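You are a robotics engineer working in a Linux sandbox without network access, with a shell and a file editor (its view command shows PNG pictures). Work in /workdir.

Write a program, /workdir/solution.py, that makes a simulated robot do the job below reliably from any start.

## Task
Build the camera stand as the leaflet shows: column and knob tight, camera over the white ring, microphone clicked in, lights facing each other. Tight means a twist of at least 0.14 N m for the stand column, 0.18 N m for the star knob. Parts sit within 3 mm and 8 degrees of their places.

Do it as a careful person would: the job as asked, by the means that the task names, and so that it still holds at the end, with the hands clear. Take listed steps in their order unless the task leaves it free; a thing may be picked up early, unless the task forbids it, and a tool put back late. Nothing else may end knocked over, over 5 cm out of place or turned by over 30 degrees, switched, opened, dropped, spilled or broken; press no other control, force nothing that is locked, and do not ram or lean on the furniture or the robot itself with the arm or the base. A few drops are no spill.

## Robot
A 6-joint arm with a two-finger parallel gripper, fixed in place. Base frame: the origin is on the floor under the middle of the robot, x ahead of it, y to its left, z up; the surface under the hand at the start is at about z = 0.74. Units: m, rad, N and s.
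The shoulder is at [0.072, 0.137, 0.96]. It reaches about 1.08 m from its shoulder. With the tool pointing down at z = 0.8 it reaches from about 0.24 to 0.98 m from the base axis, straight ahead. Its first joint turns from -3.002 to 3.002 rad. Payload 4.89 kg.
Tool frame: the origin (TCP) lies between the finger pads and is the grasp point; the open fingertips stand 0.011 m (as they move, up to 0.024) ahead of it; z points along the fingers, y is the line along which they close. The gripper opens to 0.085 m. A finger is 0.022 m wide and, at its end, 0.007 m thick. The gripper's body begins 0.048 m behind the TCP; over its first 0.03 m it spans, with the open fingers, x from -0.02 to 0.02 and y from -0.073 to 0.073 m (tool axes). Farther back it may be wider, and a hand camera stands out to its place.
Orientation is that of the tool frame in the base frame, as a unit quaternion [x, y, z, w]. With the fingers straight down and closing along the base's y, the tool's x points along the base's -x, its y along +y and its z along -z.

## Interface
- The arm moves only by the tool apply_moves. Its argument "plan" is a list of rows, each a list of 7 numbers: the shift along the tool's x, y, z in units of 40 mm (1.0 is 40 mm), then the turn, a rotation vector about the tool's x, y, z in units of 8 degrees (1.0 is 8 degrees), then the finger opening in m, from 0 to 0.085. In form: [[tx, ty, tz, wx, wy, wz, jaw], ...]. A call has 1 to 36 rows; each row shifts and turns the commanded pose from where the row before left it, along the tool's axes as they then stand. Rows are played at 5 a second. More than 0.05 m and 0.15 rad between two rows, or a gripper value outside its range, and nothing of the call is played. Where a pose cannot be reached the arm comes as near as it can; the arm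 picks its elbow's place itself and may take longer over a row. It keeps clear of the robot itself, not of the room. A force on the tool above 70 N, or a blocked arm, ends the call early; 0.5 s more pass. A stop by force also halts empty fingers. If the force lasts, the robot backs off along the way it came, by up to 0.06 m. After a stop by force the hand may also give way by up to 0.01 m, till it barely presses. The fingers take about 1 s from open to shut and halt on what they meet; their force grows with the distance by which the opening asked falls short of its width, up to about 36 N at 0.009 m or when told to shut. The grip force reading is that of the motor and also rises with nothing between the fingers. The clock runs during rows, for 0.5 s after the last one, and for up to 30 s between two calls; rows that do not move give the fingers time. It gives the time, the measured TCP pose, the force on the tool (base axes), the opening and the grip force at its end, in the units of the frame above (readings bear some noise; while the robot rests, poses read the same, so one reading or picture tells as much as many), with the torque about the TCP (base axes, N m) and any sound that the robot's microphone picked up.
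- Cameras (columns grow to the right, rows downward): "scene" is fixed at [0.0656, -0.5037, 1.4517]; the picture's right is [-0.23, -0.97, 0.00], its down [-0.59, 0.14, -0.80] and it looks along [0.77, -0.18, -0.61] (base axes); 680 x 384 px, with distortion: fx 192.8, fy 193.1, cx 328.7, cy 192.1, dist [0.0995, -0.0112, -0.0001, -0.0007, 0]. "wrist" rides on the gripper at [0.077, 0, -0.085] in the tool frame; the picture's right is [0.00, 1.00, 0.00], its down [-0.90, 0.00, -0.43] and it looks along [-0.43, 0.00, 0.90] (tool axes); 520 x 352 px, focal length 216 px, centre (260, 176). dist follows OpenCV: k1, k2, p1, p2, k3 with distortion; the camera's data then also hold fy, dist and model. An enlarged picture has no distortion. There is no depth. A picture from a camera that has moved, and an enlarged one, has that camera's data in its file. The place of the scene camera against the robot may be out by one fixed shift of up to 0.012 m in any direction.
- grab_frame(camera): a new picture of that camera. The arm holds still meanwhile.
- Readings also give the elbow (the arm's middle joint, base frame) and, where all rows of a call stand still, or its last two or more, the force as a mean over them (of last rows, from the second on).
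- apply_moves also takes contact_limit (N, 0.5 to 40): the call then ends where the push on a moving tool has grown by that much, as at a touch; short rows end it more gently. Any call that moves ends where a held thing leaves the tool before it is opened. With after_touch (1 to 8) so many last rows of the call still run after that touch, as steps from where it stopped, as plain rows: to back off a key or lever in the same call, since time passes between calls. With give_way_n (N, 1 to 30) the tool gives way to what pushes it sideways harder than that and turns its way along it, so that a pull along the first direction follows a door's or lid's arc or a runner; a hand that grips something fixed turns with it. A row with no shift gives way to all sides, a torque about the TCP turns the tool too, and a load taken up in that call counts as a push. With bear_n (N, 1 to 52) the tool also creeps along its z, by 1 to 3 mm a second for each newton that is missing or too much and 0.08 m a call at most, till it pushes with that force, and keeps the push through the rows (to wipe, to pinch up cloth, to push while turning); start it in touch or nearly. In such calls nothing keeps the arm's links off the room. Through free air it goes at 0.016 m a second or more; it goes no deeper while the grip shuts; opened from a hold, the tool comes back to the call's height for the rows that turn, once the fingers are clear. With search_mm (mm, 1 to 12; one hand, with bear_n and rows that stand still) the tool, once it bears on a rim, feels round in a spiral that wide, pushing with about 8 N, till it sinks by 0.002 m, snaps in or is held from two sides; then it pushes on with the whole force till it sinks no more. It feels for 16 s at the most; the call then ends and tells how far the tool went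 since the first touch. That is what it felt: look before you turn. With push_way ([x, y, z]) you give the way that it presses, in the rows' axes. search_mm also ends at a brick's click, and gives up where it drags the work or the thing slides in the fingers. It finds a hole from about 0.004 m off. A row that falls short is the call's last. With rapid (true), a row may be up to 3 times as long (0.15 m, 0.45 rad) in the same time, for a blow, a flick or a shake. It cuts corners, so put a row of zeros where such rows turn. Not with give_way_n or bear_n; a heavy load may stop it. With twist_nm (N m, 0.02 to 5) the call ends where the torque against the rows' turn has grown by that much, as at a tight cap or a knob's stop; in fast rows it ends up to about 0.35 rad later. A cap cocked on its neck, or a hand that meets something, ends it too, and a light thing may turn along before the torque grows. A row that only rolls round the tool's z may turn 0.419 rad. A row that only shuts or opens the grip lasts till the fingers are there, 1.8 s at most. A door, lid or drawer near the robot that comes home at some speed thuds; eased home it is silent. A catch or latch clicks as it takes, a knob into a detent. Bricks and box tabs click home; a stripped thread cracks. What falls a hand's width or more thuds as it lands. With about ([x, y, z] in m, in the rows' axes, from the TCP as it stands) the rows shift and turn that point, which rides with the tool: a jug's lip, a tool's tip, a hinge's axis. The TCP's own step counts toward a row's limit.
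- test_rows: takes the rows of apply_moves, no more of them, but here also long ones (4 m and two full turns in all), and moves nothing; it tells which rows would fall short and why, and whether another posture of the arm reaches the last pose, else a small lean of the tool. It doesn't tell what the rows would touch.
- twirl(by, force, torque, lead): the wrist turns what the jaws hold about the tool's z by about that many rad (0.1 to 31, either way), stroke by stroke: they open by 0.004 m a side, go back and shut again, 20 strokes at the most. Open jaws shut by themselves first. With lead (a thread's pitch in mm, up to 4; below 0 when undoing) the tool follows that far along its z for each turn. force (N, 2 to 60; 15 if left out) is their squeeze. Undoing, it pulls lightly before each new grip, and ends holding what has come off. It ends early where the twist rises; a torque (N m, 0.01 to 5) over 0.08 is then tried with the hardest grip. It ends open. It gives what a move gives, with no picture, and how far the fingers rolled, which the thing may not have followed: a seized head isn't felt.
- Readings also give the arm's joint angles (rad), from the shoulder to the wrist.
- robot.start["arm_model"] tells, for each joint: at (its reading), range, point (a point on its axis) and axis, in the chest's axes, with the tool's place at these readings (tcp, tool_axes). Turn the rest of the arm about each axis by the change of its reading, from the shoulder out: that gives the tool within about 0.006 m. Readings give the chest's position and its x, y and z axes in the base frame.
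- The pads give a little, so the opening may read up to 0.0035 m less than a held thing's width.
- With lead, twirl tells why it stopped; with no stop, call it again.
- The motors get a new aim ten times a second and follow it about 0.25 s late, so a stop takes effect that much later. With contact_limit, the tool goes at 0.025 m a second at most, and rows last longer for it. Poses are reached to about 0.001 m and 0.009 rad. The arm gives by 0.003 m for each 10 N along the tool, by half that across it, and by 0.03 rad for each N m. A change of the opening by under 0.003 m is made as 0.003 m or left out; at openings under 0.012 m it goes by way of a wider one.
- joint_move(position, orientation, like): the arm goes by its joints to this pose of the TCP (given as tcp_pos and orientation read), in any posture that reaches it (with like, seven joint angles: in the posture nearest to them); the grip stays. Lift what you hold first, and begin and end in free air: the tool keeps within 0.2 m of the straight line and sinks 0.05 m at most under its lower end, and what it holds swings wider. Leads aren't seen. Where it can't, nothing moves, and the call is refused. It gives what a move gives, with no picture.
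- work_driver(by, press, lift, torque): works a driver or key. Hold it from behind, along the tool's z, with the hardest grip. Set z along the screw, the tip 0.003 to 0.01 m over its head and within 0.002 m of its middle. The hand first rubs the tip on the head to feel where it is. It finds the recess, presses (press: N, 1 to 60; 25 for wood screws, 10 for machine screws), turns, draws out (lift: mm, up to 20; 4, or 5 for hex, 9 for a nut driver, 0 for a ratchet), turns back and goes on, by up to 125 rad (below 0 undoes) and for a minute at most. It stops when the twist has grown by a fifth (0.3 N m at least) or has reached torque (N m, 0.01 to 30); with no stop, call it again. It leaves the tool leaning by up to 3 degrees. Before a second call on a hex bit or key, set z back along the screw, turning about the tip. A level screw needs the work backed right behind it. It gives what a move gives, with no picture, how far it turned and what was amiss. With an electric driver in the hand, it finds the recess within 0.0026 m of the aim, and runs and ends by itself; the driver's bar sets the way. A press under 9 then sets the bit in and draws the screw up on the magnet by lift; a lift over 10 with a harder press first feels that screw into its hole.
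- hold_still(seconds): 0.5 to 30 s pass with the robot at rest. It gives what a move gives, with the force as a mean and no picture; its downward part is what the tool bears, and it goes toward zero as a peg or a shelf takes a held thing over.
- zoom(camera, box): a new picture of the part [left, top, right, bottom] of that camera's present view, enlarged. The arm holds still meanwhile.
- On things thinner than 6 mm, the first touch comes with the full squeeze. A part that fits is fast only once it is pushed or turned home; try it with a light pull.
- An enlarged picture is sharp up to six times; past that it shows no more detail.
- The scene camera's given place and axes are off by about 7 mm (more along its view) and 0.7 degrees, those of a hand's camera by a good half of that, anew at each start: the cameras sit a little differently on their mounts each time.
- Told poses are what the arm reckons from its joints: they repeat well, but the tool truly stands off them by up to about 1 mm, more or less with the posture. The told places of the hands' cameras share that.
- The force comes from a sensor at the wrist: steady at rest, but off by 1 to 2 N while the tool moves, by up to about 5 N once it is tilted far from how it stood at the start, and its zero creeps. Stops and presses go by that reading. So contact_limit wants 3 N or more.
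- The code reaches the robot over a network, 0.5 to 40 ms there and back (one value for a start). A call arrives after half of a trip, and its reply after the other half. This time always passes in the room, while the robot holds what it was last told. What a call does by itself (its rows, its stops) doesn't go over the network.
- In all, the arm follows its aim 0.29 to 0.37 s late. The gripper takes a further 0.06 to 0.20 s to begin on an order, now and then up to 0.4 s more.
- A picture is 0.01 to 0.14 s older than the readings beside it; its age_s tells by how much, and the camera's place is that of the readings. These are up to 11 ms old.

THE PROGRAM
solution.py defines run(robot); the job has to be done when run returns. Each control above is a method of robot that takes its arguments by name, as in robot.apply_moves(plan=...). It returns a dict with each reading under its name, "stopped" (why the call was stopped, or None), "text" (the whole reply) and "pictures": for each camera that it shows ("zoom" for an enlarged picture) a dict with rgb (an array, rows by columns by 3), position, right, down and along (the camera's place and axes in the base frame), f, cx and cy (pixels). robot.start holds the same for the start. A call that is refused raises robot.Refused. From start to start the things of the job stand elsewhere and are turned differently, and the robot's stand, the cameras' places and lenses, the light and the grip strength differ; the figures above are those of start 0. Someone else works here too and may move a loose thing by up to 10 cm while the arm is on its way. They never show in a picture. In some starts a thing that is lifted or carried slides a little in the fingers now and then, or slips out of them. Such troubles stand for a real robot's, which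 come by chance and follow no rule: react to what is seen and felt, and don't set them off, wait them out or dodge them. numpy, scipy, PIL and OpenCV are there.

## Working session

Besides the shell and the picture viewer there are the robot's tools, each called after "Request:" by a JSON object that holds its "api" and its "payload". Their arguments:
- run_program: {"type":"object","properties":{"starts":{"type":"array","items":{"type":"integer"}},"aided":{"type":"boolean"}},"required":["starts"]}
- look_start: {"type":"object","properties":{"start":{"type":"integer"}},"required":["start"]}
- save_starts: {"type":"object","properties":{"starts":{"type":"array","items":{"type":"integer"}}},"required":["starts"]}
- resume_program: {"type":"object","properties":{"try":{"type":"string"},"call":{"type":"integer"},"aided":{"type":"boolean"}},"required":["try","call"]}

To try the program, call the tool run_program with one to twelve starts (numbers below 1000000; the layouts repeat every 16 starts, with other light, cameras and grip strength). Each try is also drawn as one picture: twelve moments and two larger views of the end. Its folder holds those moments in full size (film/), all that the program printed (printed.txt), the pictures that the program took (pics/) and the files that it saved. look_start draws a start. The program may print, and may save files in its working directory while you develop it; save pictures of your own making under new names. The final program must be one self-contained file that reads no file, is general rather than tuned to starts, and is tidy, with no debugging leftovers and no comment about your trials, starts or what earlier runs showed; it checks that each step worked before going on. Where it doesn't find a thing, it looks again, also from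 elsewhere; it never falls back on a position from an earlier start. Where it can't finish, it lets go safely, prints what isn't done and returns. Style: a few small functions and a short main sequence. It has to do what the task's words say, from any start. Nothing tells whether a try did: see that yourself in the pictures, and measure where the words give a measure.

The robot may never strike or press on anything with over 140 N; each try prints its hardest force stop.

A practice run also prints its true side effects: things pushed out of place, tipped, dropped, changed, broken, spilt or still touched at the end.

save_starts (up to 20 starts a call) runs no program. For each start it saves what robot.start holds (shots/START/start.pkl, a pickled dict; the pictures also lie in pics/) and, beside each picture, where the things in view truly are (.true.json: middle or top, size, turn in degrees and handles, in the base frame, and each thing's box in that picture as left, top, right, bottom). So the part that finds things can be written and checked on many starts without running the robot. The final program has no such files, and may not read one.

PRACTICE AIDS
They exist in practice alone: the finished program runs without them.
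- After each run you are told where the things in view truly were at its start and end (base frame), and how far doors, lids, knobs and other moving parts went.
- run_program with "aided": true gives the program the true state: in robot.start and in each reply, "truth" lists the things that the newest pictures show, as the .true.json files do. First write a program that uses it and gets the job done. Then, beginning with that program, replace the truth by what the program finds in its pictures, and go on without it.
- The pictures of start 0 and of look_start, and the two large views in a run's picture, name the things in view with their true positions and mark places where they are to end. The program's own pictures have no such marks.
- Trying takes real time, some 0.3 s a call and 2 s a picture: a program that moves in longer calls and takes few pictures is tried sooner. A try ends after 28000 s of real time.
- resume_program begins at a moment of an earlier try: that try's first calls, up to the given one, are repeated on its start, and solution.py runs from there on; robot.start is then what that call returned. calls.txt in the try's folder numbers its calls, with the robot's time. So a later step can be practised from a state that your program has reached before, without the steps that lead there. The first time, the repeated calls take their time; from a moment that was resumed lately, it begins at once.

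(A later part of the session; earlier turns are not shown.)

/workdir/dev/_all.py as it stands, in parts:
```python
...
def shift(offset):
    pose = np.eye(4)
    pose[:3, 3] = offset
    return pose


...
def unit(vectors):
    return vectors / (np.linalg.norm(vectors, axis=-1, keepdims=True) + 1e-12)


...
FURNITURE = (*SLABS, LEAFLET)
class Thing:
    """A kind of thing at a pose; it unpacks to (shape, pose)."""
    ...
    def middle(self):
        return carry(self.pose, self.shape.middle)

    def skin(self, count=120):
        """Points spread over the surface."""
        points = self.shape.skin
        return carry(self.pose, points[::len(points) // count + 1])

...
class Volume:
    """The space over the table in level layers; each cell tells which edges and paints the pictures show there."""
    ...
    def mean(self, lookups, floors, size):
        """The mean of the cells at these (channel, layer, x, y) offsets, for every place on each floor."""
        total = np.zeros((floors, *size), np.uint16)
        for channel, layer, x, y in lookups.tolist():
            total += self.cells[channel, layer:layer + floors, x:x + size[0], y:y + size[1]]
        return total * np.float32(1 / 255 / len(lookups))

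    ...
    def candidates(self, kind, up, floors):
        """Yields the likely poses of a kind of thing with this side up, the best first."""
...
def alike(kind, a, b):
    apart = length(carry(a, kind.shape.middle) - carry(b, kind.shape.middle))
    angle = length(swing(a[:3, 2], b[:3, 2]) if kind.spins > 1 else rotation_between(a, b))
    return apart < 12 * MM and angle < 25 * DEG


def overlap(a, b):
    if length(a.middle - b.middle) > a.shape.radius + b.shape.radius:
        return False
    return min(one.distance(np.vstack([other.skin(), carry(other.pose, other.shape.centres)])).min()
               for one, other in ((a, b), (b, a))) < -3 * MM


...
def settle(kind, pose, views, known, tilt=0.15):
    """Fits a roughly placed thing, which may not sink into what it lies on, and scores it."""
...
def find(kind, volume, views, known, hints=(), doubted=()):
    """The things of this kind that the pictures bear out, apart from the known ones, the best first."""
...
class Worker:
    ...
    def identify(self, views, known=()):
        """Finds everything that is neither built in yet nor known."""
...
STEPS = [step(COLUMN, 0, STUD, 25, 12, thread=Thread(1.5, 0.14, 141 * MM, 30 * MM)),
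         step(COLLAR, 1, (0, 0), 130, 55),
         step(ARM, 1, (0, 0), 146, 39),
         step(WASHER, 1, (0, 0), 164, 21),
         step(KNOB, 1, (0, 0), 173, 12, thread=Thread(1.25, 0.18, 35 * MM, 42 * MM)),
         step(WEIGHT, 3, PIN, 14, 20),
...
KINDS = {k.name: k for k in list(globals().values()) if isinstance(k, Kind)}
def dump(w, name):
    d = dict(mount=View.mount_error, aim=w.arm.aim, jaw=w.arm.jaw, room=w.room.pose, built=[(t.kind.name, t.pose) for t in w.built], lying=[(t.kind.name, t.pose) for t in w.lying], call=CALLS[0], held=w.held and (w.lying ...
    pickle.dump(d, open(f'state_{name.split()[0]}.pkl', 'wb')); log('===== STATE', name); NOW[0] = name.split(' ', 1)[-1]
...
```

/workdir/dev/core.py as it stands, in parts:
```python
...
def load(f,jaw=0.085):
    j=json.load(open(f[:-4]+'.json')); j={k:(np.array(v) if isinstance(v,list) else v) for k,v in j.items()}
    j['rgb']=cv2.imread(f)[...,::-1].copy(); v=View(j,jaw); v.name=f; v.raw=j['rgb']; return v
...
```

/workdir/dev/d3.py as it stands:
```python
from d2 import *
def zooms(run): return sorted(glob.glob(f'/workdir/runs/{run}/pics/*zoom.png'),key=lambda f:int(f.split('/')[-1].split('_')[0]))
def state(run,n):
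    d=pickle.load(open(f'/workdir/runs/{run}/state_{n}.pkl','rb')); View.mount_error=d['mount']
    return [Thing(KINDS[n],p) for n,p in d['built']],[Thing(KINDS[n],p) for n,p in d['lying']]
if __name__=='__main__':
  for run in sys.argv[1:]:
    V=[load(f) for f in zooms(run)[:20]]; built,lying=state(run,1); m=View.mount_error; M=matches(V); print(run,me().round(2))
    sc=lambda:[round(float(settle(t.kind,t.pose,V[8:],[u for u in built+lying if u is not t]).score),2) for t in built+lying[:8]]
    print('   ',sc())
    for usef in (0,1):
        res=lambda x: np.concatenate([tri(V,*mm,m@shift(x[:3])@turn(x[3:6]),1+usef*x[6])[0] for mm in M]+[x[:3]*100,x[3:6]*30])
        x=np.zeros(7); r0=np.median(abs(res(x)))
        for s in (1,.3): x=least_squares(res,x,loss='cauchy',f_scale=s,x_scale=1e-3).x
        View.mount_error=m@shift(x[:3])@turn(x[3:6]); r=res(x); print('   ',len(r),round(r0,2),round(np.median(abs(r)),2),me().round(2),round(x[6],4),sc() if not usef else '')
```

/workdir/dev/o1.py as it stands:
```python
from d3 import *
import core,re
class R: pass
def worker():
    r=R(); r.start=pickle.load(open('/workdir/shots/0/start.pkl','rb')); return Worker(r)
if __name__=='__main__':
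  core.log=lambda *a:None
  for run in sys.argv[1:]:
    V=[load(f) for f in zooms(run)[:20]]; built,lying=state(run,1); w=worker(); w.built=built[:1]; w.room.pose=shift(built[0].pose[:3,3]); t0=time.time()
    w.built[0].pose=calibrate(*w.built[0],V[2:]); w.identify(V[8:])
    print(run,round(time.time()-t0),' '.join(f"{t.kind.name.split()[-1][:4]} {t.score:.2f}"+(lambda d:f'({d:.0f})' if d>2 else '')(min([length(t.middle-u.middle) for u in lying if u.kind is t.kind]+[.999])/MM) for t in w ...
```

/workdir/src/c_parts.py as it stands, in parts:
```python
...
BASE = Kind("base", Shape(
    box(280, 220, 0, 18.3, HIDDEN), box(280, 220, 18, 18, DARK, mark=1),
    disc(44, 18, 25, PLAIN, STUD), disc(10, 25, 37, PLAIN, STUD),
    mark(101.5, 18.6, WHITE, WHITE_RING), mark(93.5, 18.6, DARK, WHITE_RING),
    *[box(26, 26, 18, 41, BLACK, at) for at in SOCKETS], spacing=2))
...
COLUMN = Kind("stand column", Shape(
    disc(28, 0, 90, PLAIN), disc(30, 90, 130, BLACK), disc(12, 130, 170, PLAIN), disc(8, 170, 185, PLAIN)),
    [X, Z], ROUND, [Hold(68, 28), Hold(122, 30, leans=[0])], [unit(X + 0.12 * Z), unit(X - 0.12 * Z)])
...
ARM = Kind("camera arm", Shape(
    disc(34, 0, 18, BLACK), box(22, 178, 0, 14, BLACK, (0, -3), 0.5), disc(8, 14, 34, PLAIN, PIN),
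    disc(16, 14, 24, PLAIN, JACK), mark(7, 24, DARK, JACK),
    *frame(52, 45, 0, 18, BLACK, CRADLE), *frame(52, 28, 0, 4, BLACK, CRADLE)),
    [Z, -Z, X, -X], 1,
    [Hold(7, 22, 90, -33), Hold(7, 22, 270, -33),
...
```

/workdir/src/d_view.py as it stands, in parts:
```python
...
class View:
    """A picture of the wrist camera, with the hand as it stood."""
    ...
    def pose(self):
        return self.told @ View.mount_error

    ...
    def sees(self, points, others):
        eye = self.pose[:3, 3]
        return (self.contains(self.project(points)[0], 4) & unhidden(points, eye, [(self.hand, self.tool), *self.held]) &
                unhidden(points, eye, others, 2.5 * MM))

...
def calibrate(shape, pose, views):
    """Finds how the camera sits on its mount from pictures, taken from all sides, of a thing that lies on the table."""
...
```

Request:
{"api": "run_program", "payload": {"starts": [100,101,102,103,104,105,106,107,108,109,110,111]}}

```text
start 100: the program ran to its end; ended at 1873 s after 866 calls; force stops 0; side effects: none; picture: runs/031_start100/film.png
truly, at the start (base frame, m): camera stand base middle [0.658, -0.238, 0.76], turned 93.0 degrees; stop collar middle [0.763, 0.048, 0.756], turned 101.0 degrees; camera arm middle [0.78, -0.63, 0.765], turned 148.0 degrees; brass washer middle [0.631, 0.181, 0.752], turned 165.0 degrees; counterweight middle [0.621, -0.633, 0.759], turned 47.0 degrees; cube camera middle [0.748, -0.48, 0.77], turned -90.0 degrees; lamp post middle [0.828, 0.14, 0.798], turned -90.0 degrees; film light middle [0.846, 0.022, 0.776], turned -180.0 degrees; lamp post middle [0.828, 0.08, 0.798], turned -90.0 degrees; film light middle [0.92, 0.221, 0.754], turned 120.0 degrees; stand column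 middle [0.748, 0.186, 0.763], turned 11.0 degrees; star knob middle [0.603, -0.443, 0.763], turned -23.0 degrees; microphone middle [0.866, -0.477, 0.759], turned -90.0 degrees; white parts board middle [0.713, 0.06, 0.754], turned -90.0 degrees
truly, at the end (base frame, m): camera stand base middle [0.658, -0.237, 0.76], turned 93.0 degrees; stop collar middle [0.589, -0.241, 0.903], turned 103.0 degrees; camera arm middle [0.616, -0.24, 0.928], turned 93.0 degrees; brass washer middle [0.588, -0.241, 0.933], turned -141.0 degrees; counterweight middle [0.518, -0.244, 0.936], turned 129.0 degrees; cube camera middle [0.703, -0.235, 0.929], turned -87.0 degrees; lamp post middle [0.71, -0.349, 0.809], turned -87.0 degrees; film light middle [0.697, -0.12, 0.871], turned 3.0 degrees; lamp post middle [0.697, -0.12, 0.809], turned -87.0 degrees; film light middle [0.71, -0.349, 0.871], turned -177.0 degrees; stand column middle [0.588, -0.241, 0.857], turned -121.0 degrees; star knob middle [0.588, -0.241, 0.953], turned -66.0 degrees; microphone middle [0.648, -0.238, 0.958], turned 175.0 degrees; white parts board middle [0.713, 0.06, 0.754], turned -90.0 degrees
truly, parts that move: door lever turns from 0 (shut) to 40 (open) degrees: -0 at the start, -0 to -0 on the way, -0 at the end
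Trouble: the camera arm slipped out of the fingers.
Trouble: the brass washer slipped out of the fingers.
Trouble: the counterweight is not where it was.
The camera stand is built.

start 101: the program ran to its end; ended at 1347 s after 626 calls; force stops 0; side effects: none; picture: runs/031_start101/film.png
truly, at the start (base frame, m): camera stand base middle [0.655, -0.043, 0.76], turned -87.0 degrees; stop collar middle [0.719, 0.235, 0.756], turned -123.0 degrees; camera arm middle [0.665, -0.41, 0.765], turned -90.0 degrees; brass washer middle [0.664, 0.249, 0.752], turned -30.0 degrees; counterweight middle [0.623, -0.3, 0.759], turned 95.0 degrees; cube camera middle [0.7, -0.315, 0.77], turned -78.0 degrees; lamp post middle [0.792, 0.359, 0.798], turned -97.0 degrees; film light middle [0.818, 0.205, 0.776], turned -65.0 degrees; lamp post middle [0.785, 0.299, 0.798], turned -97.0 degrees; film light middle [0.721, 0.38, 0.776], turned 30.0 degrees; stand column middle [0.613, 0.274, 0.763], turned 133.0 degrees; star knob middle [0.554, -0.261, 0.763], turned 26.0 degrees; microphone middle [0.897, -0.205, 0.751], turned 35.0 degrees; cream parts board middle [0.663, -0.34, 0.75], turned -90.0 degrees
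truly, at the end (base frame, m): camera stand base middle [0.655, -0.043, 0.76], turned -87.0 degrees; stop collar middle [0.725, -0.039, 0.903], turned -122.0 degrees; camera arm middle [0.698, -0.04, 0.928], turned -87.0 degrees; brass washer middle [0.725, -0.039, 0.933], turned -35.0 degrees; counterweight middle [0.795, -0.036, 0.936], turned 127.0 degrees; cube camera middle [0.61, -0.045, 0.929], turned -87.0 degrees; lamp post middle [0.603, 0.069, 0.809], turned -87.0 degrees; film light middle [0.616, -0.16, 0.871], turned -177.0 degrees; lamp post middle [0.616, -0.16, 0.809], turned -87.0 degrees; film light middle [0.603, 0.069, 0.871], turned 4.0 degrees; stand column middle [0.725, -0.039, 0.857], turned -159.0 degrees; star knob middle [0.725, -0.039, 0.953], turned 13.0 degrees; microphone middle [0.665, -0.042, 0.958], turned 71.0 degrees
The camera stand is built.

start 102: the program ran to its end; ended at 1375 s after 627 calls; force stops 0; side effects: none; picture: runs/031_start102/film.png
truly, at the start (base frame, m): camera stand base middle [0.638, -0.145, 0.76], turned 168.0 degrees; stop collar middle [0.756, 0.138, 0.756], turned -91.0 degrees; camera arm middle [0.675, -0.576, 0.765], turned 85.0 degrees; brass washer middle [0.728, 0.296, 0.75], turned 52.0 degrees; counterweight middle [0.54, -0.388, 0.759], turned 110.0 degrees; cube camera middle [0.717, -0.443, 0.77], turned 19.0 degrees; lamp post middle [0.778, 0.24, 0.798], turned -90.0 degrees; film light middle [0.81, 0.308, 0.768], turned -89.0 degrees; lamp post middle [0.778, 0.18, 0.798], turned -90.0 degrees; film light middle [0.585, 0.097, 0.776], turned -60.0 degrees; stand column middle [0.64, 0.284, 0.763], turned -128.0 degrees; star knob middle [0.513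, -0.492, 0.763], turned -173.0 degrees; microphone middle [0.774, -0.468, 0.759], turned -104.0 degrees; white parts board middle [0.663, 0.16, 0.754], turned -90.0 degrees
truly, at the end (base frame, m): camera stand base middle [0.638, -0.145, 0.76], turned 168.0 degrees; stop collar middle [0.623, -0.213, 0.903], turned 3.0 degrees; camera arm middle [0.629, -0.187, 0.928], turned 168.0 degrees; brass washer middle [0.623, -0.214, 0.933], turned -46.0 degrees; counterweight middle [0.609, -0.282, 0.936], turned 174.0 degrees; cube camera middle [0.648, -0.101, 0.929], turned -12.0 degrees; lamp post middle [0.759, -0.123, 0.809], turned -11.0 degrees; film light middle [0.759, -0.123, 0.871], turned -102.0 degrees; lamp post middle [0.534, -0.077, 0.809], turned -102.0 degrees; film light middle [0.535, -0.077, 0.871], turned 79.0 degrees; stand column middle [0.624, -0.213, 0.857], turned -174.0 degrees; star knob middle [0.624, -0.213, 0.953], turned 166.0 degrees; microphone middle [0.636, -0.155, 0.958], turned 132.0 degrees
The camera stand is built.

start 103: the program ran to its end; ended at 1444 s after 644 calls; force stops 0; side effects: none; picture: runs/031_start103/film.png
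truly, at the start (base frame, m): camera stand base middle [0.538, -0.186, 0.76], turned 95.0 degrees; stop collar middle [0.66, 0.04, 0.756], turned 136.0 degrees; camera arm middle [0.609, -0.594, 0.765], turned -156.0 degrees; brass washer middle [0.792, 0.151, 0.748], turned 48.0 degrees; counterweight middle [0.441, -0.463, 0.751], turned 167.0 degrees; cube camera middle [0.756, -0.456, 0.77], turned -27.0 degrees; lamp post middle [0.728, 0.19, 0.798], turned -90.0 degrees; film light middle [0.669, 0.166, 0.776], turned -141.0 degrees; lamp post middle [0.728, 0.13, 0.798], turned -90.0 degrees; film light middle [0.553, 0.2, 0.776], turned 171.0 degrees; stand column middle [0.768, 0.044, 0.763], turned 26.0 degrees; star knob middle [0.501, -0.398, 0.763], turned -55.0 degrees; microphone middle [0.781, -0.399, 0.759], turned -11.0 degrees; door lever middle [0.389, 0.622, 1.021], turned to -0.0 degrees (shut 0.0, open 40.0); blue napkin middle [0.648, 0.433, 0.759], its own corners [[0.75, 0.485, 0.741], [0.693, 0.392, 0.741], [0.688, 0.377, 0.749], [0.573, 0.533, 0.743]], 25% lying open; white parts board middle [0.613, 0.11, 0.754], turned -90.0 degrees
truly, at the end (base frame, m): camera stand base middle [0.538, -0.186, 0.76], turned 95.0 degrees; stop collar middle [0.468, -0.192, 0.903], turned 149.0 degrees; camera arm middle [0.495, -0.189, 0.928], turned 96.0 degrees; brass washer middle [0.468, -0.192, 0.933], turned 38.0 degrees; counterweight middle [0.398, -0.199, 0.936], turned 142.0 degrees; cube camera middle [0.581, -0.18, 0.929], turned 6.0 degrees; lamp post middle [0.593, -0.296, 0.809], turned -85.0 degrees; film light middle [0.572, -0.068, 0.871], turned 6.0 degrees; lamp post middle [0.572, -0.067, 0.809], turned -85.0 degrees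; film light middle [0.592, -0.295, 0.871], turned -174.0 degrees; stand column middle [0.468, -0.192, 0.857], turned -24.0 degrees; star knob middle [0.468, -0.192, 0.953], turned -23.0 degrees; microphone middle [0.527, -0.186, 0.958], turned -3.0 degrees; white parts board middle [0.613, 0.11, 0.754], turned -90.0 degrees
truly, parts that move: door lever turns from 0 (shut) to 40 (open) degrees: -0 at the start, -0 to -0 on the way, -0 at the end
Trouble: the fingers missed the star knob.
The camera stand is built.

start 104: the program ran to its end; ended at 1344 s after 622 calls; force stops 0; side effects: none; picture: runs/031_start104/film.png
truly, at the start (base frame, m): camera stand base middle [0.674, -0.252, 0.76], turned 12.0 degrees; stop collar middle [0.652, -0.017, 0.756], turned 88.0 degrees; camera arm middle [0.709, -0.687, 0.764], turned 55.0 degrees; brass washer middle [0.883, -0.018, 0.75], turned 137.0 degrees; counterweight middle [0.638, -0.441, 0.759], turned -95.0 degrees; cube camera middle [0.79, -0.492, 0.77], turned 166.0 degrees; lamp post middle [0.828, 0.14, 0.798], turned -90.0 degrees; film light middle [0.857, 0.207, 0.768], turned -170.0 degrees; lamp post middle [0.828, 0.08, 0.798], turned -90.0 degrees; film light middle [0.75, 0.174, 0.776], turned 48.0 degrees; stand column middle [0.679, 0.14, 0.763], turned 82.0 degrees; star knob middle [0.707, -0.537, 0.763], turned 174.0 degrees; microphone middle [0.842, -0.542, 0.759], turned -23.0 degrees; white parts board middle [0.713, 0.06, 0.754], turned -90.0 degrees
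truly, at the end (base frame, m): camera stand base middle [0.674, -0.252, 0.76], turned 12.0 degrees; stop collar middle [0.659, -0.183, 0.903], turned 111.0 degrees; camera arm middle [0.665, -0.21, 0.928], turned 12.0 degrees; brass washer middle [0.659, -0.183, 0.933], turned 119.0 degrees; counterweight middle [0.644, -0.115, 0.936], turned -131.0 degrees; cube camera middle [0.682, -0.295, 0.929], turned -168.0 degrees; lamp post middle [0.571, -0.32, 0.809], turned 12.0 degrees; film light middle [0.572, -0.32, 0.871], turned 103.0 degrees; lamp post middle [0.796, -0.271, 0.809], turned -168.0 degrees; film light middle [0.795, -0.27, 0.871], turned -78.0 degrees; stand column middle [0.659, -0.183, 0.857], turned 91.0 degrees; star knob middle [0.659, -0.183, 0.953], turned 117.0 degrees; microphone middle [0.671, -0.242, 0.958], turned -137.0 degrees; white parts board middle [0.713, 0.06, 0.754], turned -90.0 degrees
The camera stand is built.

start 105: the program ran to its end; ended at 2230 s after 1040 calls; force stops 0; side effects: none; picture: runs/031_start105/film.png
truly, at the start (base frame, m): camera stand base middle [0.559, -0.197, 0.76], turned -173.0 degrees; stop collar middle [0.475, 0.217, 0.756], turned -10.0 degrees; camera arm middle [0.581, -0.631, 0.764], turned 174.0 degrees; brass washer middle [0.722, 0.204, 0.752], turned -1.0 degrees; counterweight middle [0.481, -0.585, 0.759], turned 139.0 degrees; cube camera middle [0.741, -0.445, 0.762], turned -134.0 degrees; lamp post middle [0.681, 0.192, 0.798], turned -92.0 degrees; film light middle [0.614, 0.137, 0.776], turned -6.0 degrees; lamp post middle [0.679, 0.132, 0.798], turned -92.0 degrees; film light middle [0.528, 0.32, 0.754], turned 172.0 degrees; stand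 column middle [0.704, 0.094, 0.763], turned 100.0 degrees; star knob middle [0.561, -0.407, 0.763], turned 21.0 degrees; microphone middle [0.69, -0.506, 0.759], turned 17.0 degrees; white parts board middle [0.563, 0.116, 0.754], turned -92.0 degrees; blue napkin middle [0.598, 0.433, 0.758], its own corners [[0.7, 0.484, 0.741], [0.643, 0.392, 0.741], [0.638, 0.376, 0.749], [0.523, 0.533, 0.743]], 25% lying open
truly, at the end (base frame, m): camera stand base middle [0.559, -0.196, 0.76], turned -173.0 degrees; stop collar middle [0.567, -0.266, 0.903], turned 113.0 degrees; camera arm middle [0.563, -0.239, 0.928], turned -173.0 degrees; brass washer middle [0.567, -0.266, 0.933], turned -31.0 degrees; counterweight middle [0.575, -0.336, 0.936], turned -170.0 degrees; cube camera middle [0.552, -0.152, 0.929], turned -83.0 degrees; lamp post middle [0.668, -0.139, 0.809], turned -173.0 degrees; film light middle [0.44, -0.165, 0.871], turned 96.0 degrees; lamp post middle [0.44, -0.165, 0.809], turned 6.0 degrees; film light middle [0.667, -0.139, 0.871], turned -83.0 degrees; stand column middle [0.567, -0.266, 0.858], turned 34.0 degrees; star knob middle [0.567, -0.266, 0.953], turned -170.0 degrees; microphone middle [0.559, -0.207, 0.958], turned 21.0 degrees; white parts board middle [0.563, 0.116, 0.754], turned -92.0 degrees
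Trouble: the stop collar slipped out of the fingers.
Trouble: the microphone slipped out of the fingers.
Trouble: the microphone slipped out of the fingers.
Trouble: the film light slipped out of the fingers.
Trouble: the film light is not where it was.
The camera stand is built.

start 106: the program ran to its end; ended at 972 s after 379 calls; force stops 0; side effects: none; picture: runs/031_start106/film.png
truly, at the start (base frame, m): camera stand base middle [0.75, -0.14, 0.76], turned -93.0 degrees; stop collar middle [0.943, 0.181, 0.752], turned -139.0 degrees; camera arm middle [0.818, -0.576, 0.764], turned 89.0 degrees; brass washer middle [0.731, 0.116, 0.752], turned -118.0 degrees; counterweight middle [0.752, -0.435, 0.759], turned 111.0 degrees; cube camera middle [0.895, -0.439, 0.77], turned -10.0 degrees; lamp post middle [0.878, 0.24, 0.798], turned -90.0 degrees; film light middle [0.782, 0.27, 0.776], turned 28.0 degrees; lamp post middle [0.878, 0.18, 0.798], turned -90.0 degrees; film light middle [0.925, 0.277, 0.776], turned 112.0 degrees; stand column middle [0.665, 0.178, 0.763], turned 70.0 degrees; star knob middle [0.644, -0.386, 0.763], turned 140.0 degrees; microphone middle [0.817, -0.369, 0.759], turned 7.0 degrees; door middle [0.25, 0.672, 0.999], turned to 0.0 degrees (shut 0.0, open 100.0); door lever middle [0.539, 0.672, 1.021], turned to -0.0 degrees (shut 0.0, open 40.0)
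truly, at the end (base frame, m): camera stand base middle [0.75, -0.14, 0.76], turned -93.0 degrees; stop collar middle [0.943, 0.181, 0.752], turned -139.0 degrees; camera arm middle [0.818, -0.576, 0.764], turned 89.0 degrees; brass washer middle [0.731, 0.116, 0.752], turned -118.0 degrees; counterweight middle [0.752, -0.435, 0.759], turned 111.0 degrees; cube camera middle [0.895, -0.439, 0.77], turned -10.0 degrees; lamp post middle [0.878, 0.24, 0.798], turned -90.0 degrees; film light middle [0.782, 0.27, 0.776], turned 28.0 degrees; lamp post middle [0.878, 0.18, 0.798], turned -90.0 degrees; film light middle [0.925, 0.277, 0.776], turned 112.0 degrees; stand column middle [0.912, -0.103, 0.762], turned 85.0 degrees; star knob middle [0.644, -0.386, 0.763], turned 140.0 degrees; microphone middle [0.817, -0.369, 0.759], turned 7.0 degrees
truly, parts that move: door turns from 0 (shut) to 100 (open) degrees: 0 at the start, 0 to 0 on the way, 0 at the end; door lever turns from 0 (shut) to 40 (open) degrees: -0 at the start, -0 to -0 on the way, -0 at the end
Trouble: the stand column slipped out of the fingers.
Trouble: the stand column is nowhere to be seen.
Trouble: the stand column is nowhere to be seen.
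Trouble: the stand column is nowhere to be seen.
Trouble: the stand column is nowhere to be seen.
Trouble: the stand column is nowhere to be seen.
Trouble: the stand column is nowhere to be seen.
Trouble: the stand column is nowhere to be seen.
Not done: the same step failed again and again. Still to be mounted: stand column, stop collar, camera arm, brass washer, star knob, counterweight, cube camera, microphone, lamp post, lamp post, film light, film light.

start 107: the program ran to its end; ended at 1310 s after 513 calls; force stops 0; side effects: none; picture: runs/031_start107/film.png
truly, at the start (base frame, m): camera stand base middle [0.695, -0.189, 0.76], turned -95.0 degrees; stop collar middle [0.694, 0.054, 0.756], turned -77.0 degrees; camera arm middle [0.737, -0.646, 0.763], turned 119.0 degrees; brass washer middle [0.688, 0.257, 0.744], turned -66.0 degrees; counterweight middle [0.677, -0.455, 0.759], turned 116.0 degrees; cube camera middle [0.807, -0.484, 0.77], turned 178.0 degrees; lamp post middle [0.828, 0.19, 0.798], turned -90.0 degrees; film light middle [0.864, 0.306, 0.767], turned 159.0 degrees; lamp post middle [0.828, 0.13, 0.798], turned -90.0 degrees; film light middle [0.655, 0.119, 0.776], turned -76.0 degrees; stand column middle [0.776, 0.191, 0.763], turned 70.0 degrees; star knob middle [0.709, -0.529, 0.763], turned 115.0 degrees; microphone middle [0.871, -0.493, 0.759], turned 146.0 degrees; door lever middle [0.489, 0.622, 1.021], turned to -0.0 degrees (shut 0.0, open 40.0); door middle [0.2, 0.622, 0.999], turned to 0.0 degrees (shut 0.0, open 100.0); white parts board middle [0.713, 0.11, 0.754], turned -90.0 degrees
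truly, at the end (base frame, m): camera stand base middle [0.695, -0.189, 0.76], turned -95.0 degrees; stop collar middle [0.764, -0.195, 0.903], turned -72.0 degrees; camera arm middle [0.674, -0.266, 0.779], turned -47.0 degrees; brass washer middle [0.688, 0.257, 0.744], turned -66.0 degrees; counterweight middle [0.677, -0.455, 0.759], turned 116.0 degrees; cube camera middle [0.807, -0.484, 0.77], turned 178.0 degrees; lamp post middle [0.828, 0.19, 0.798], turned -90.0 degrees; film light middle [0.864, 0.306, 0.767], turned 159.0 degrees; lamp post middle [0.828, 0.13, 0.798], turned -90.0 degrees; film light middle [0.655, 0.119, 0.776], turned -76.0 degrees; stand column middle [0.765, -0.195, 0.857], turned -123.0 degrees; star knob middle [0.709, -0.529, 0.763], turned 115.0 degrees; microphone middle [0.868, -0.498, 0.759], turned -125.0 degrees
truly, parts that move: door lever turns from 0 (shut) to 40 (open) degrees: -0 at the start, -0 to -0 on the way, -0 at the end; door turns from 0 (shut) to 100 (open) degrees: 0 at the start, 0 to 0 on the way, 0 at the end
Trouble: the camera arm slipped out of the fingers.
Trouble: the camera arm can't be gripped where it lies.
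Trouble: the camera arm can't be gripped where it lies.
Trouble: the camera arm can't be gripped where it lies.
Trouble: the camera arm can't be gripped where it lies.
Trouble: the camera arm can't be gripped where it lies.
Trouble: the camera arm is nowhere to be seen.
Trouble: the camera arm is nowhere to be seen.
Not done: the same step failed again and again. Still to be mounted: camera arm, brass washer, star knob, counterweight, cube camera, microphone, lamp post, lamp post, film light, film light.

start 108: the program ran to its end; ended at 1390 s after 527 calls; force stops 0; side effects: none; picture: runs/031_start108/film.png
truly, at the start (base frame, m): camera stand base middle [0.606, -0.073, 0.76], turned -169.0 degrees; stop collar middle [0.71, 0.304, 0.756], turned -91.0 degrees; camera arm middle [0.661, -0.525, 0.764], turned -117.0 degrees; brass washer middle [0.837, 0.231, 0.749], turned -65.0 degrees; counterweight middle [0.489, -0.392, 0.756], turned -67.0 degrees; cube camera middle [0.714, -0.298, 0.77], turned 84.0 degrees; lamp post middle [0.778, 0.29, 0.798], turned -90.0 degrees; film light middle [0.871, 0.28, 0.754], turned -94.0 degrees; lamp post middle [0.778, 0.23, 0.798], turned -90.0 degrees; film light middle [0.573, 0.215, 0.776], turned 47.0 degrees; stand column middle [0.681, 0.21, 0.763], turned -89.0 degrees; star knob middle [0.643, -0.367, 0.763], turned -121.0 degrees; microphone middle [0.881, -0.382, 0.751], turned 147.0 degrees; white parts board middle [0.663, 0.21, 0.754], turned -90.0 degrees
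truly, at the end (base frame, m): camera stand base middle [0.607, -0.073, 0.76], turned -169.0 degrees; stop collar middle [0.62, -0.141, 0.903], turned -104.0 degrees; camera arm middle [0.614, -0.19, 0.854], turned -172.0 degrees; brass washer middle [0.837, 0.231, 0.749], turned -65.0 degrees; counterweight middle [0.489, -0.392, 0.756], turned -67.0 degrees; cube camera middle [0.726, -0.302, 0.77], turned 44.0 degrees; lamp post middle [0.778, 0.29, 0.798], turned -90.0 degrees; film light middle [0.871, 0.28, 0.754], turned -94.0 degrees; lamp post middle [0.778, 0.23, 0.798], turned -90.0 degrees; film light middle [0.573, 0.215, 0.776], turned 47.0 degrees; stand column middle [0.62, -0.142, 0.858], turned 92.0 degrees; star knob middle [0.643, -0.367, 0.763], turned -121.0 degrees; microphone middle [0.881, -0.382, 0.751], turned 147.0 degrees
truly, parts that move: door lever turns from 0 (shut) to 40 (open) degrees: -0 at the start, -0 to -0 on the way, -0 at the end
Trouble: the camera arm slipped out of the fingers.
Trouble: the camera arm slipped out of the fingers.
Trouble: the camera arm is not where it was.
Trouble: the camera arm is not where it was.
Trouble: the camera arm is nowhere to be seen.
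Trouble: the camera arm is nowhere to be seen.
Trouble: the camera arm is nowhere to be seen.
Trouble: the camera arm is not where it was.
Not done: the same step failed again and again. Still to be mounted: camera arm, brass washer, star knob, counterweight, cube camera, microphone, lamp post, lamp post, film light, film light.

start 109: the program ran to its end; ended at 2019 s after 973 calls; force stops 0; side effects: none; picture: runs/031_start109/film.png
truly, at the start (base frame, m): camera stand base middle [0.645, -0.098, 0.76], turned -90.0 degrees; stop collar middle [0.846, 0.201, 0.748], turned -144.0 degrees; camera arm middle [0.739, -0.498, 0.765], turned -61.0 degrees; brass washer middle [0.582, 0.142, 0.752], turned 29.0 degrees; counterweight middle [0.572, -0.461, 0.759], turned -107.0 degrees; cube camera middle [0.719, -0.298, 0.77], turned -61.0 degrees; lamp post middle [0.777, 0.269, 0.798], turned -91.0 degrees; film light middle [0.672, 0.16, 0.776], turned -2.0 degrees; lamp post middle [0.776, 0.209, 0.798], turned -91.0 degrees; film light middle [0.616, 0.264, 0.776], turned 16.0 degrees; stand column middle [0.72, 0.227, 0.763], turned -78.0 degrees; star knob middle [0.827, -0.257, 0.763], turned -158.0 degrees; microphone middle [0.777, -0.363, 0.759], turned 148.0 degrees; cream parts board middle [0.68, -0.389, 0.75], turned -88.0 degrees
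truly, at the end (base frame, m): camera stand base middle [0.645, -0.098, 0.76], turned -90.0 degrees; stop collar middle [0.715, -0.098, 0.903], turned -128.0 degrees; camera arm middle [0.688, -0.098, 0.928], turned -90.0 degrees; brass washer middle [0.715, -0.098, 0.933], turned 20.0 degrees; counterweight middle [0.785, -0.098, 0.936], turned -77.0 degrees; cube camera middle [0.6, -0.098, 0.929], turned -90.0 degrees; lamp post middle [0.6, 0.016, 0.809], turned -90.0 degrees; film light middle [0.601, -0.213, 0.871], turned -180.0 degrees; lamp post middle [0.601, -0.213, 0.809], turned -90.0 degrees; film light middle [0.6, 0.015, 0.871], turned 0.0 degrees; stand column middle [0.715, -0.098, 0.857], turned 162.0 degrees; star knob middle [0.715, -0.098, 0.953], turned 108.0 degrees; microphone middle [0.655, -0.098, 0.958], turned -120.0 degrees
Trouble: the stand column didn't go into its place.
Trouble: the stand column didn't go into its place.
Trouble: the stand column slipped out of the fingers.
Trouble: the camera arm slipped out of the fingers.
Trouble: the film light slipped out of the fingers.
The camera stand is built.

start 110: the program ran to its end; ended at 1416 s after 653 calls; force stops 0; side effects: none; picture: runs/031_start110/film.png
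truly, at the start (base frame, m): camera stand base middle [0.599, -0.13, 0.76], turned -92.0 degrees; stop collar middle [0.787, 0.231, 0.753], turned -108.0 degrees; camera arm middle [0.67, -0.579, 0.764], turned 120.0 degrees; brass washer middle [0.648, 0.085, 0.752], turned -18.0 degrees; counterweight middle [0.486, -0.408, 0.759], turned -179.0 degrees; cube camera middle [0.725, -0.437, 0.77], turned -50.0 degrees; lamp post middle [0.728, 0.24, 0.798], turned -90.0 degrees; film light middle [0.669, 0.182, 0.776], turned 150.0 degrees; lamp post middle [0.728, 0.18, 0.798], turned -90.0 degrees; film light middle [0.584, 0.346, 0.754], turned -1.0 degrees; stand column middle [0.595, 0.114, 0.763], turned 173.0 degrees; star knob middle [0.587, -0.367, 0.763], turned -111.0 degrees; microphone middle [0.691, -0.366, 0.759], turned 69.0 degrees; white parts board middle [0.613, 0.16, 0.754], turned -90.0 degrees
truly, at the end (base frame, m): camera stand base middle [0.599, -0.13, 0.76], turned -92.0 degrees; stop collar middle [0.669, -0.133, 0.903], turned -115.0 degrees; camera arm middle [0.641, -0.132, 0.928], turned -92.0 degrees; brass washer middle [0.669, -0.133, 0.933], turned -26.0 degrees; counterweight middle [0.739, -0.136, 0.936], turned -136.0 degrees; cube camera middle [0.554, -0.129, 0.929], turned -2.0 degrees; lamp post middle [0.557, -0.014, 0.809], turned -92.0 degrees; film light middle [0.549, -0.243, 0.871], turned 178.0 degrees; lamp post middle [0.549, -0.244, 0.809], turned -92.0 degrees; film light middle [0.557, -0.015, 0.871], turned -2.0 degrees; stand column middle [0.669, -0.133, 0.857], turned -165.0 degrees; star knob middle [0.669, -0.133, 0.953], turned -121.0 degrees; microphone middle [0.609, -0.131, 0.958], turned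 117.0 degrees
The camera stand is built.

start 111: the program ran to its end; ended at 1311 s after 583 calls; force stops 0; side effects: none; picture: runs/031_start111/film.png
truly, at the start (base frame, m): camera stand base middle [0.654, -0.064, 0.76], turned 178.0 degrees; stop collar middle [0.737, 0.357, 0.748], turned 63.0 degrees; camera arm middle [0.765, -0.517, 0.765], turned -64.0 degrees; counterweight middle [0.565, -0.396, 0.759], turned 173.0 degrees; cube camera middle [0.764, -0.292, 0.77], turned -42.0 degrees; lamp post middle [0.823, 0.287, 0.798], turned -90.0 degrees; film light middle [0.716, 0.191, 0.776], turned 165.0 degrees; lamp post middle [0.823, 0.227, 0.798], turned -90.0 degrees; film light middle [0.71, 0.286, 0.776], turned 74.0 degrees; stand column middle [0.928, 0.383, 0.755], turned -65.0 degrees; star knob middle [0.698, -0.347, 0.763], turned -1.0 degrees; microphone middle [0.825, -0.399, 0.759], turned -120.0 degrees; door lever middle [0.489, 0.722, 1.021], turned to -0.0 degrees (shut 0.0, open 40.0); door middle [0.2, 0.722, 0.999], turned to 0.0 degrees (shut 0.0, open 100.0)
truly, at the end (base frame, m): camera stand base middle [0.655, -0.064, 0.76], turned 178.0 degrees; stop collar middle [0.652, -0.134, 0.903], turned 156.0 degrees; camera arm middle [0.653, -0.107, 0.928], turned 178.0 degrees; brass washer middle [0.652, -0.134, 0.933], turned 53.0 degrees; counterweight middle [0.649, -0.204, 0.936], turned -160.0 degrees; cube camera middle [0.658, -0.02, 0.929], turned -2.0 degrees; lamp post middle [0.772, -0.023, 0.809], turned 178.0 degrees; film light middle [0.771, -0.024, 0.871], turned -92.0 degrees; lamp post middle [0.541, -0.015, 0.809], turned -92.0 degrees; film light middle [0.542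, -0.015, 0.871], turned 88.0 degrees; stand column middle [0.652, -0.134, 0.857], turned 28.0 degrees; star knob middle [0.652, -0.134, 0.953], turned -57.0 degrees; microphone middle [0.655, -0.074, 0.958], turned 46.0 degrees
truly, parts that move: door lever turns from 0 (shut) to 40 (open) degrees: -0 at the start, -0 to -0 on the way, -0 at the end; door turns from 0 (shut) to 100 (open) degrees: 0 at the start, 0 to 0 on the way, 0 at the end
The camera stand is built.
```

```bash
cd /workdir; cp solution.py final_v1.py; ls runs/031_start106/film | tail -4; python3 - <<'E'
import cv2,glob,numpy as np
ims=[]
for r in (106,107,108):
    f=sorted(glob.glob(f'/workdir/runs/031_start{r}/pics/*zoom.png'),key=lambda f:int(f.split('/')[-1].split('_')[0]))
    print(r,len(f))
    im=cv2.imread(f'/workdir/runs/031_start{r}/film.png'); print(im.shape)
    h=im.shape[0]; ims.append(im[int(h*.62):])
w=min(i.shape[1] for i in ims)
cv2.imwrite('/workdir/pics/o.png',cv2.resize(np.vstack([i[:,:w] for i in ims]),None,fx=.8,fy=.8,interpolation=cv2.INTER_AREA))
E
```

```text
08_445s.png
09_594s.png
10_794s.png
11_972s.png
106 132
(1000, 1280, 3)
107 160
(1000, 1280, 3)
108 163
(1000, 1280, 3)
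```

View /workdir/pics/o.png

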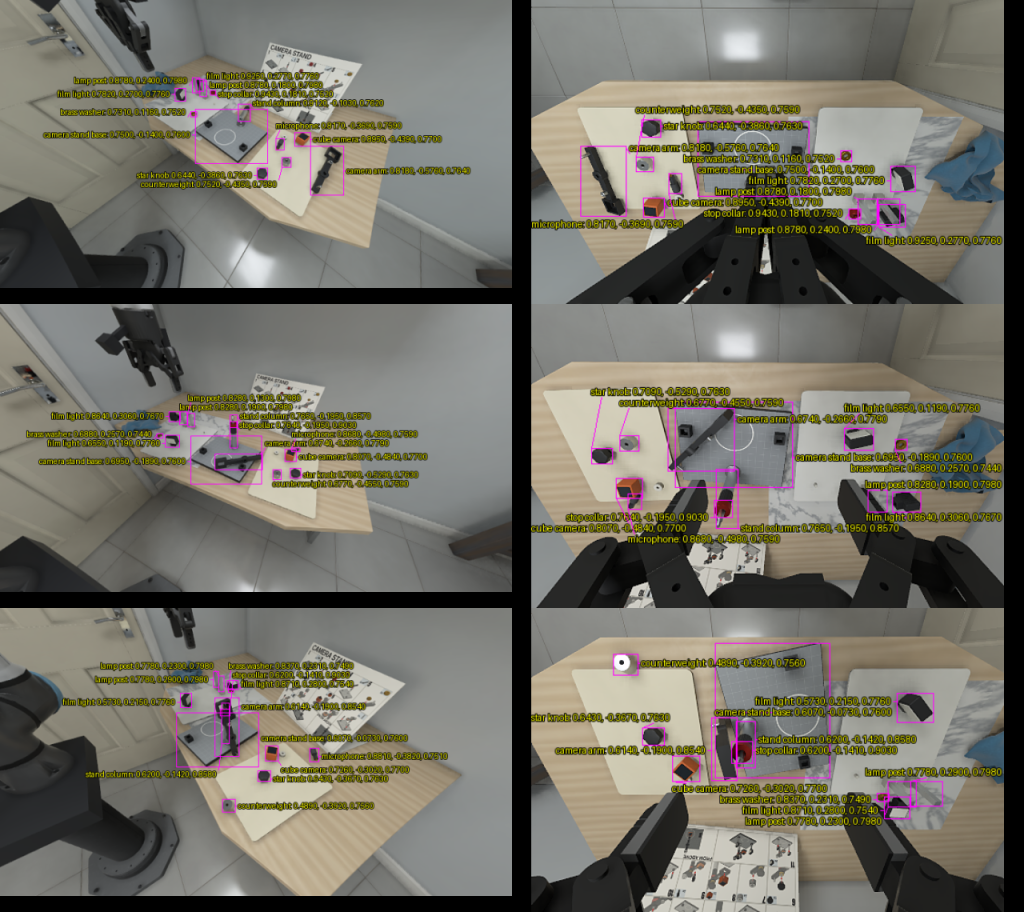

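```bash
cd /workdir; python3 - <<'E'
import cv2,glob,numpy as np
def Z(r): return sorted(glob.glob(f'/workdir/runs/031_start{r}/pics/*zoom.png'),key=lambda f:int(f.split('/')[-1].split('_')[0]))
rows=[]
for r,idx in ((106,(-13,-8,-4)),(107,(-13,-3,-8)),(108,(-1,-4,-6))):
    f=Z(r); rows.append(np.hstack([cv2.resize(cv2.imread(f[i]),None,fx=.85,fy=.85,interpolation=cv2.INTER_AREA) for i in idx]))
cv2.imwrite('/workdir/pics/o.png',np.vstack(rows))
E
for r in 106 107 108; do awk '{printf "%s ", $NF=="zoom"?"z":($NF=="apply_moves"?"m":$NF)} END{print ""}' runs/031_start$r/calls.txt | tr -d ' ' | cut -c1-330; done; head -3 runs/031_start106/calls.txt
```

```text
mzmmzmzmmzmmmzmmzmmzmmzmmzmzmzmmzmmzmmzmmzmmzmmzmmmzmmzmmzmmzmzmzmmmmmmmzmmzmmzzmmmmzmmzmmzmzmzmmzmzmmzmmmzmmzmmmzmmzmzmmzmmzmzmmzmmzmmzmzmmzmmzmmzmmzmmmzmmmzmzmmzmmzmmzmmzmmzmmzmmzmzmmmzmmzmzmzmmzmmmzmmzmmzmmzmmzmzmmzmmzmmzmmzmmzmmzmzmmmzmmzmmmzmzmzmmzmzmmzmzmzmzmmzmmzmzmmzmmzmmzmmmzmmzmmzmmzmzmzmmzmzmzmmzmmzmmzmmzmmzmmzmmmzmzm
mmzmmzmmzmmzmmmzmmzmmzmzmzmzmzmmzmmzmmzmmzmzmmzmmmzmmmzmmzmmmzmzmzmmmmmmmmmzmmzmmmmzzmmmmmmmmmmmzmmzmmzmmmmtwirltwirlmmmmmmmmmzmzmmmzmmmmmzmmzmmzmmmmmzmzmzzmmmmmmmmzmzmmmzmmmmzmmzmzmmzmmzmmzmmmmmmmmmmmzmzmmzmzmmzmmzmmzmmzmmzmmmzmmmzmzmmzmmzmzmmzmzmmzmmzmmzmmzmzmzmmzmmzmmzmmzmzmmzmzmmmzmzmzmmzmzmzmmzmmzmmzmmzmmzmmzmmmzmmmzmmzmmzm
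mmzmmzmzmmzmmzmmzmmzmmzmzmzmmzmmzmzmmzmzmmzmmmzmmzmmmzmzmmmmzmmzmmzmmmmmmmzmmzmmzzmmmmmmmmmmmmmmmmmzmmmmzmmmzmmmmtwirltwirlmmmmmmmmmzmzmmmmzmmmmmzmmmzmzmmmmmmmzmmzmmzzmmmmmmmmzmzmmmzmmmmzmzmzmmmmmmmmmmzmmzmzmmzmzmmzmzmmzmmmzmmzmmmzmmzmmzmzmmzmmmmzmmzmmzmmmmmmmmmmzmzmzmzmmzmmzmzmmzmmzmmmzmmmzmmzmmzmmzmmzmmzmzmzmmzmmzmmzmmzmzmmzmm
1 3.7 s apply_moves
2 3.8 s zoom
3 6.7 s apply_moves
```

View /workdir/pics/o.png

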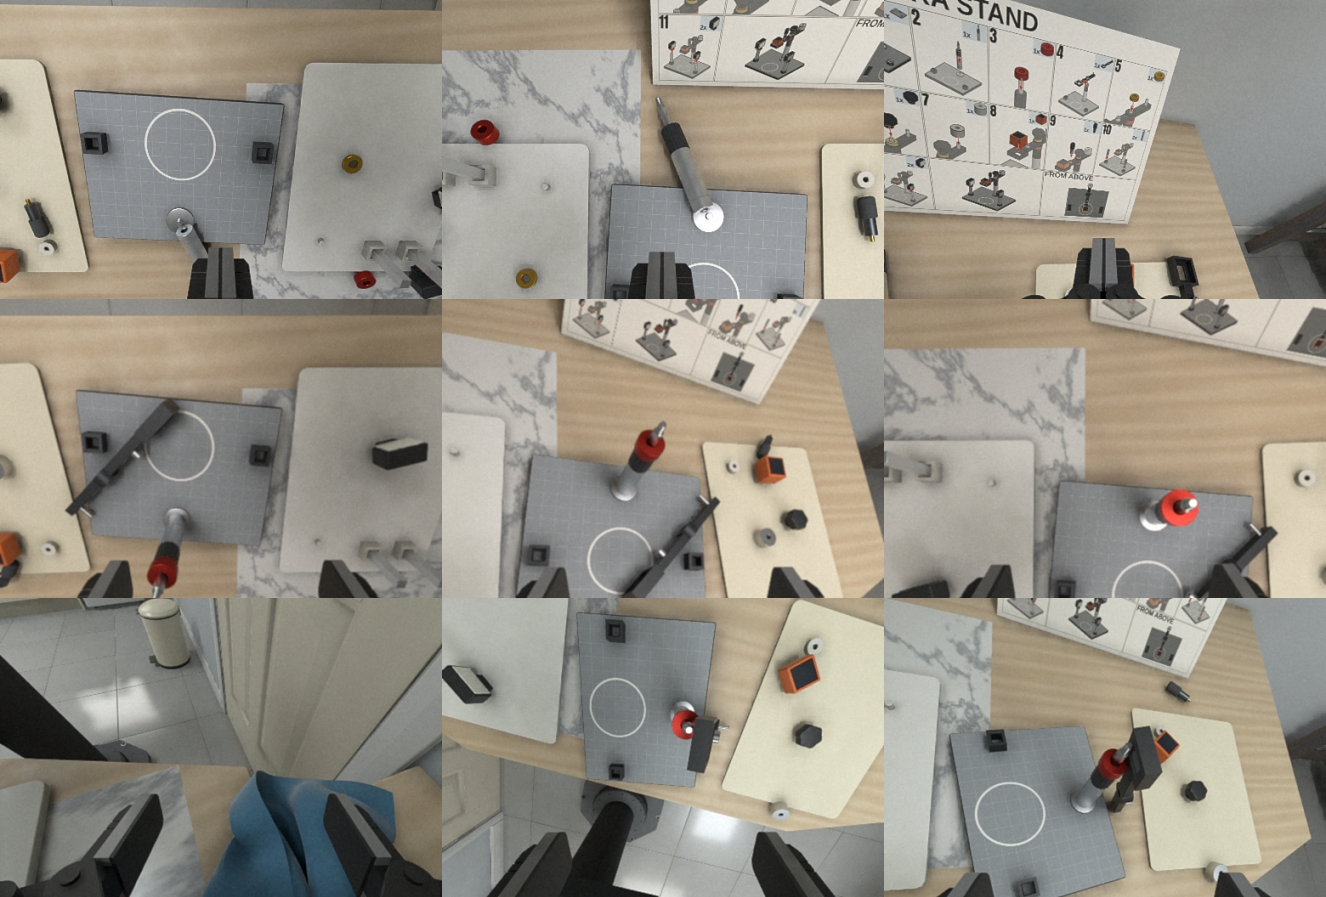

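```bash
cd /workdir/dev; cat > b1.py <<'E'
from m1 import *
from o1 import worker
import core
def boot(run):
    """worker with base and parts as found from the run's first pictures"""
    f=f'/workdir/dev/boot_{run}.pkl'; w=worker()
    if not os.path.exists(f):
        V=[load(z) for z in zooms(run)[:20]]; View.mount_error=np.eye(4)
        b=find(BASE,Volume(V[:2],(0.68,-0.1),(0.42,0.6)),V[:2],[])[0]
        calibrate(*b,V[2:6]); b.pose=calibrate(*b,V[2:8]); b.pose=calibrate(*b,V[2:]); w.built=[b]; w.room.pose=shift(b.pose[:3,3]); w.identify(V[8:])
        pickle.dump((View.mount_error,[(t.kind.name,t.pose) for t in w.built+w.lying]),open(f,'wb'))
    View.mount_error,T=pickle.load(open(f,'rb')); T=[Thing(KINDS[n],p) for n,p in T]; w.built,w.lying=T[:1],T[1:]; w.room.pose=shift(T[0].pose[:3,3]); return w
def upto(w,n):
    for st in STEPS[:n]:
        t=[t for t in w.lying if t.kind is st.kind][0]; w.lying.remove(t); t.pose=w.built[st.parent].pose@st.seat; w.built.append(t)
if __name__=='__main__':
    run='031_start106'; w=boot(run); Zs=zooms(run)
    for k in (0,1,2):
        V=[load(f,0.0) for f in Zs[len(Zs)-15*k-15:len(Zs)-15*k-3]]
        vol=Volume(V,w.room.pose[:2,3]+[.1,0],(.44,.68)); known=w.built+[t for t in w.lying if t.kind in FURNITURE or t.kind is ARM]
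        for up in [X,*[unit(X+s*Z) for s in (-.12,-.2,-.28)]]:
            for p in islice(vol.candidates(COLUMN,up,3),2):
                t=settle(COLUMN,p,V,known); print(k,up.round(2),Thing(COLUMN,p).middle.round(3),t.middle.round(3),t.pose[:3,2].round(2),round(t.score,2),[o.kind.name for o in known if overlap(Thing(COLUMN,p),o)],[o.kind.name for o in known if overlap(t,o)])
E
python3 b1.py 2>&1 | grep -E " \[ 0\.9[01]|Err|Trace|line"
```

```text
1 [ 0.99  0.   -0.12] [ 0.912 -0.101  0.759] [ 0.912 -0.102  0.762] [ 0.92  0.35 -0.2 ] 0.55 ['base'] []
1 [ 0.98  0.   -0.2 ] [ 0.912 -0.101  0.762] [ 0.912 -0.102  0.762] [ 0.92  0.35 -0.2 ] 0.55 [] []
1 [ 0.96  0.   -0.27] [ 0.912 -0.104  0.769] [ 0.911 -0.104  0.768] [ 0.89  0.38 -0.27] 0.37 [] []
```

```bash
cd /workdir/dev; cat > b2.py <<'E'
from b1 import *
run='031_start106'; w=boot(run); Zs=zooms(run); print(len(Zs)); ims=[]
true=None
for k in (1,0,2):
    V=[load(f,0.0) for f in Zs[len(Zs)-15*k-15:len(Zs)-15*k-3]]
    vol=Volume(V,w.room.pose[:2,3]+[.1,0],(.44,.68)); known=w.built+[t for t in w.lying if t.kind in FURNITURE or t.kind is ARM]
    if true is None: true=settle(COLUMN,next(vol.candidates(COLUMN,unit(X-.2*Z),3)),V,known)
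    print(k,round(settle(COLUMN,true.pose,V,known).score,2),[int(v.sees(true.skin(),[]).mean()*100) for v in V])
    for up in [X,*[unit(X+s*Z) for s in (-.12,-.2)]]:
        C=list(islice(vol.candidates(COLUMN,up,3),12)); print('  ',[i for i,p in enumerate(C) if alike(COLUMN,p,true.pose)],[Thing(COLUMN,p).middle[:2].round(2).tolist() for p in C[:4]])
E
python3 b2.py
```

```text
132
1 0.26 [0, 0, 0, 100, 81, 60, 100, 0, 0, 0, 0, 14]
   [] [[0.8, -0.57], [0.84, -0.57], [0.84, -0.57], [0.8, -0.57]]
   [0] [[0.79, -0.57], [0.91, -0.1], [0.84, -0.57], [0.84, -0.57]]
   [0] [[0.8, -0.57], [0.91, -0.1], [0.85, -0.57], [0.78, -0.57]]
0 0.22 [0, 0, 0, 100, 94, 81, 100, 0, 0, 0, 0, 14]
   [] [[0.8, -0.57], [0.84, -0.57], [0.8, -0.57], [0.83, -0.57]]
   [0] [[0.8, -0.57], [0.83, -0.57], [0.84, -0.57], [0.78, -0.57]]
   [] [[0.78, -0.57], [0.82, -0.57], [0.78, -0.57], [0.84, -0.57]]
2 0.28 [0, 0, 13, 100, 100, 81, 100, 0, 0, 0, 0, 15]
   [] [[0.8, -0.57], [0.76, -0.57], [0.8, -0.57], [0.84, -0.57]]
   [] [[0.79, -0.57], [0.82, -0.57], [0.84, -0.57], [0.91, -0.1]]
   [0] [[0.8, -0.57], [0.83, -0.57], [0.85, -0.57], [0.91, -0.1]]
```

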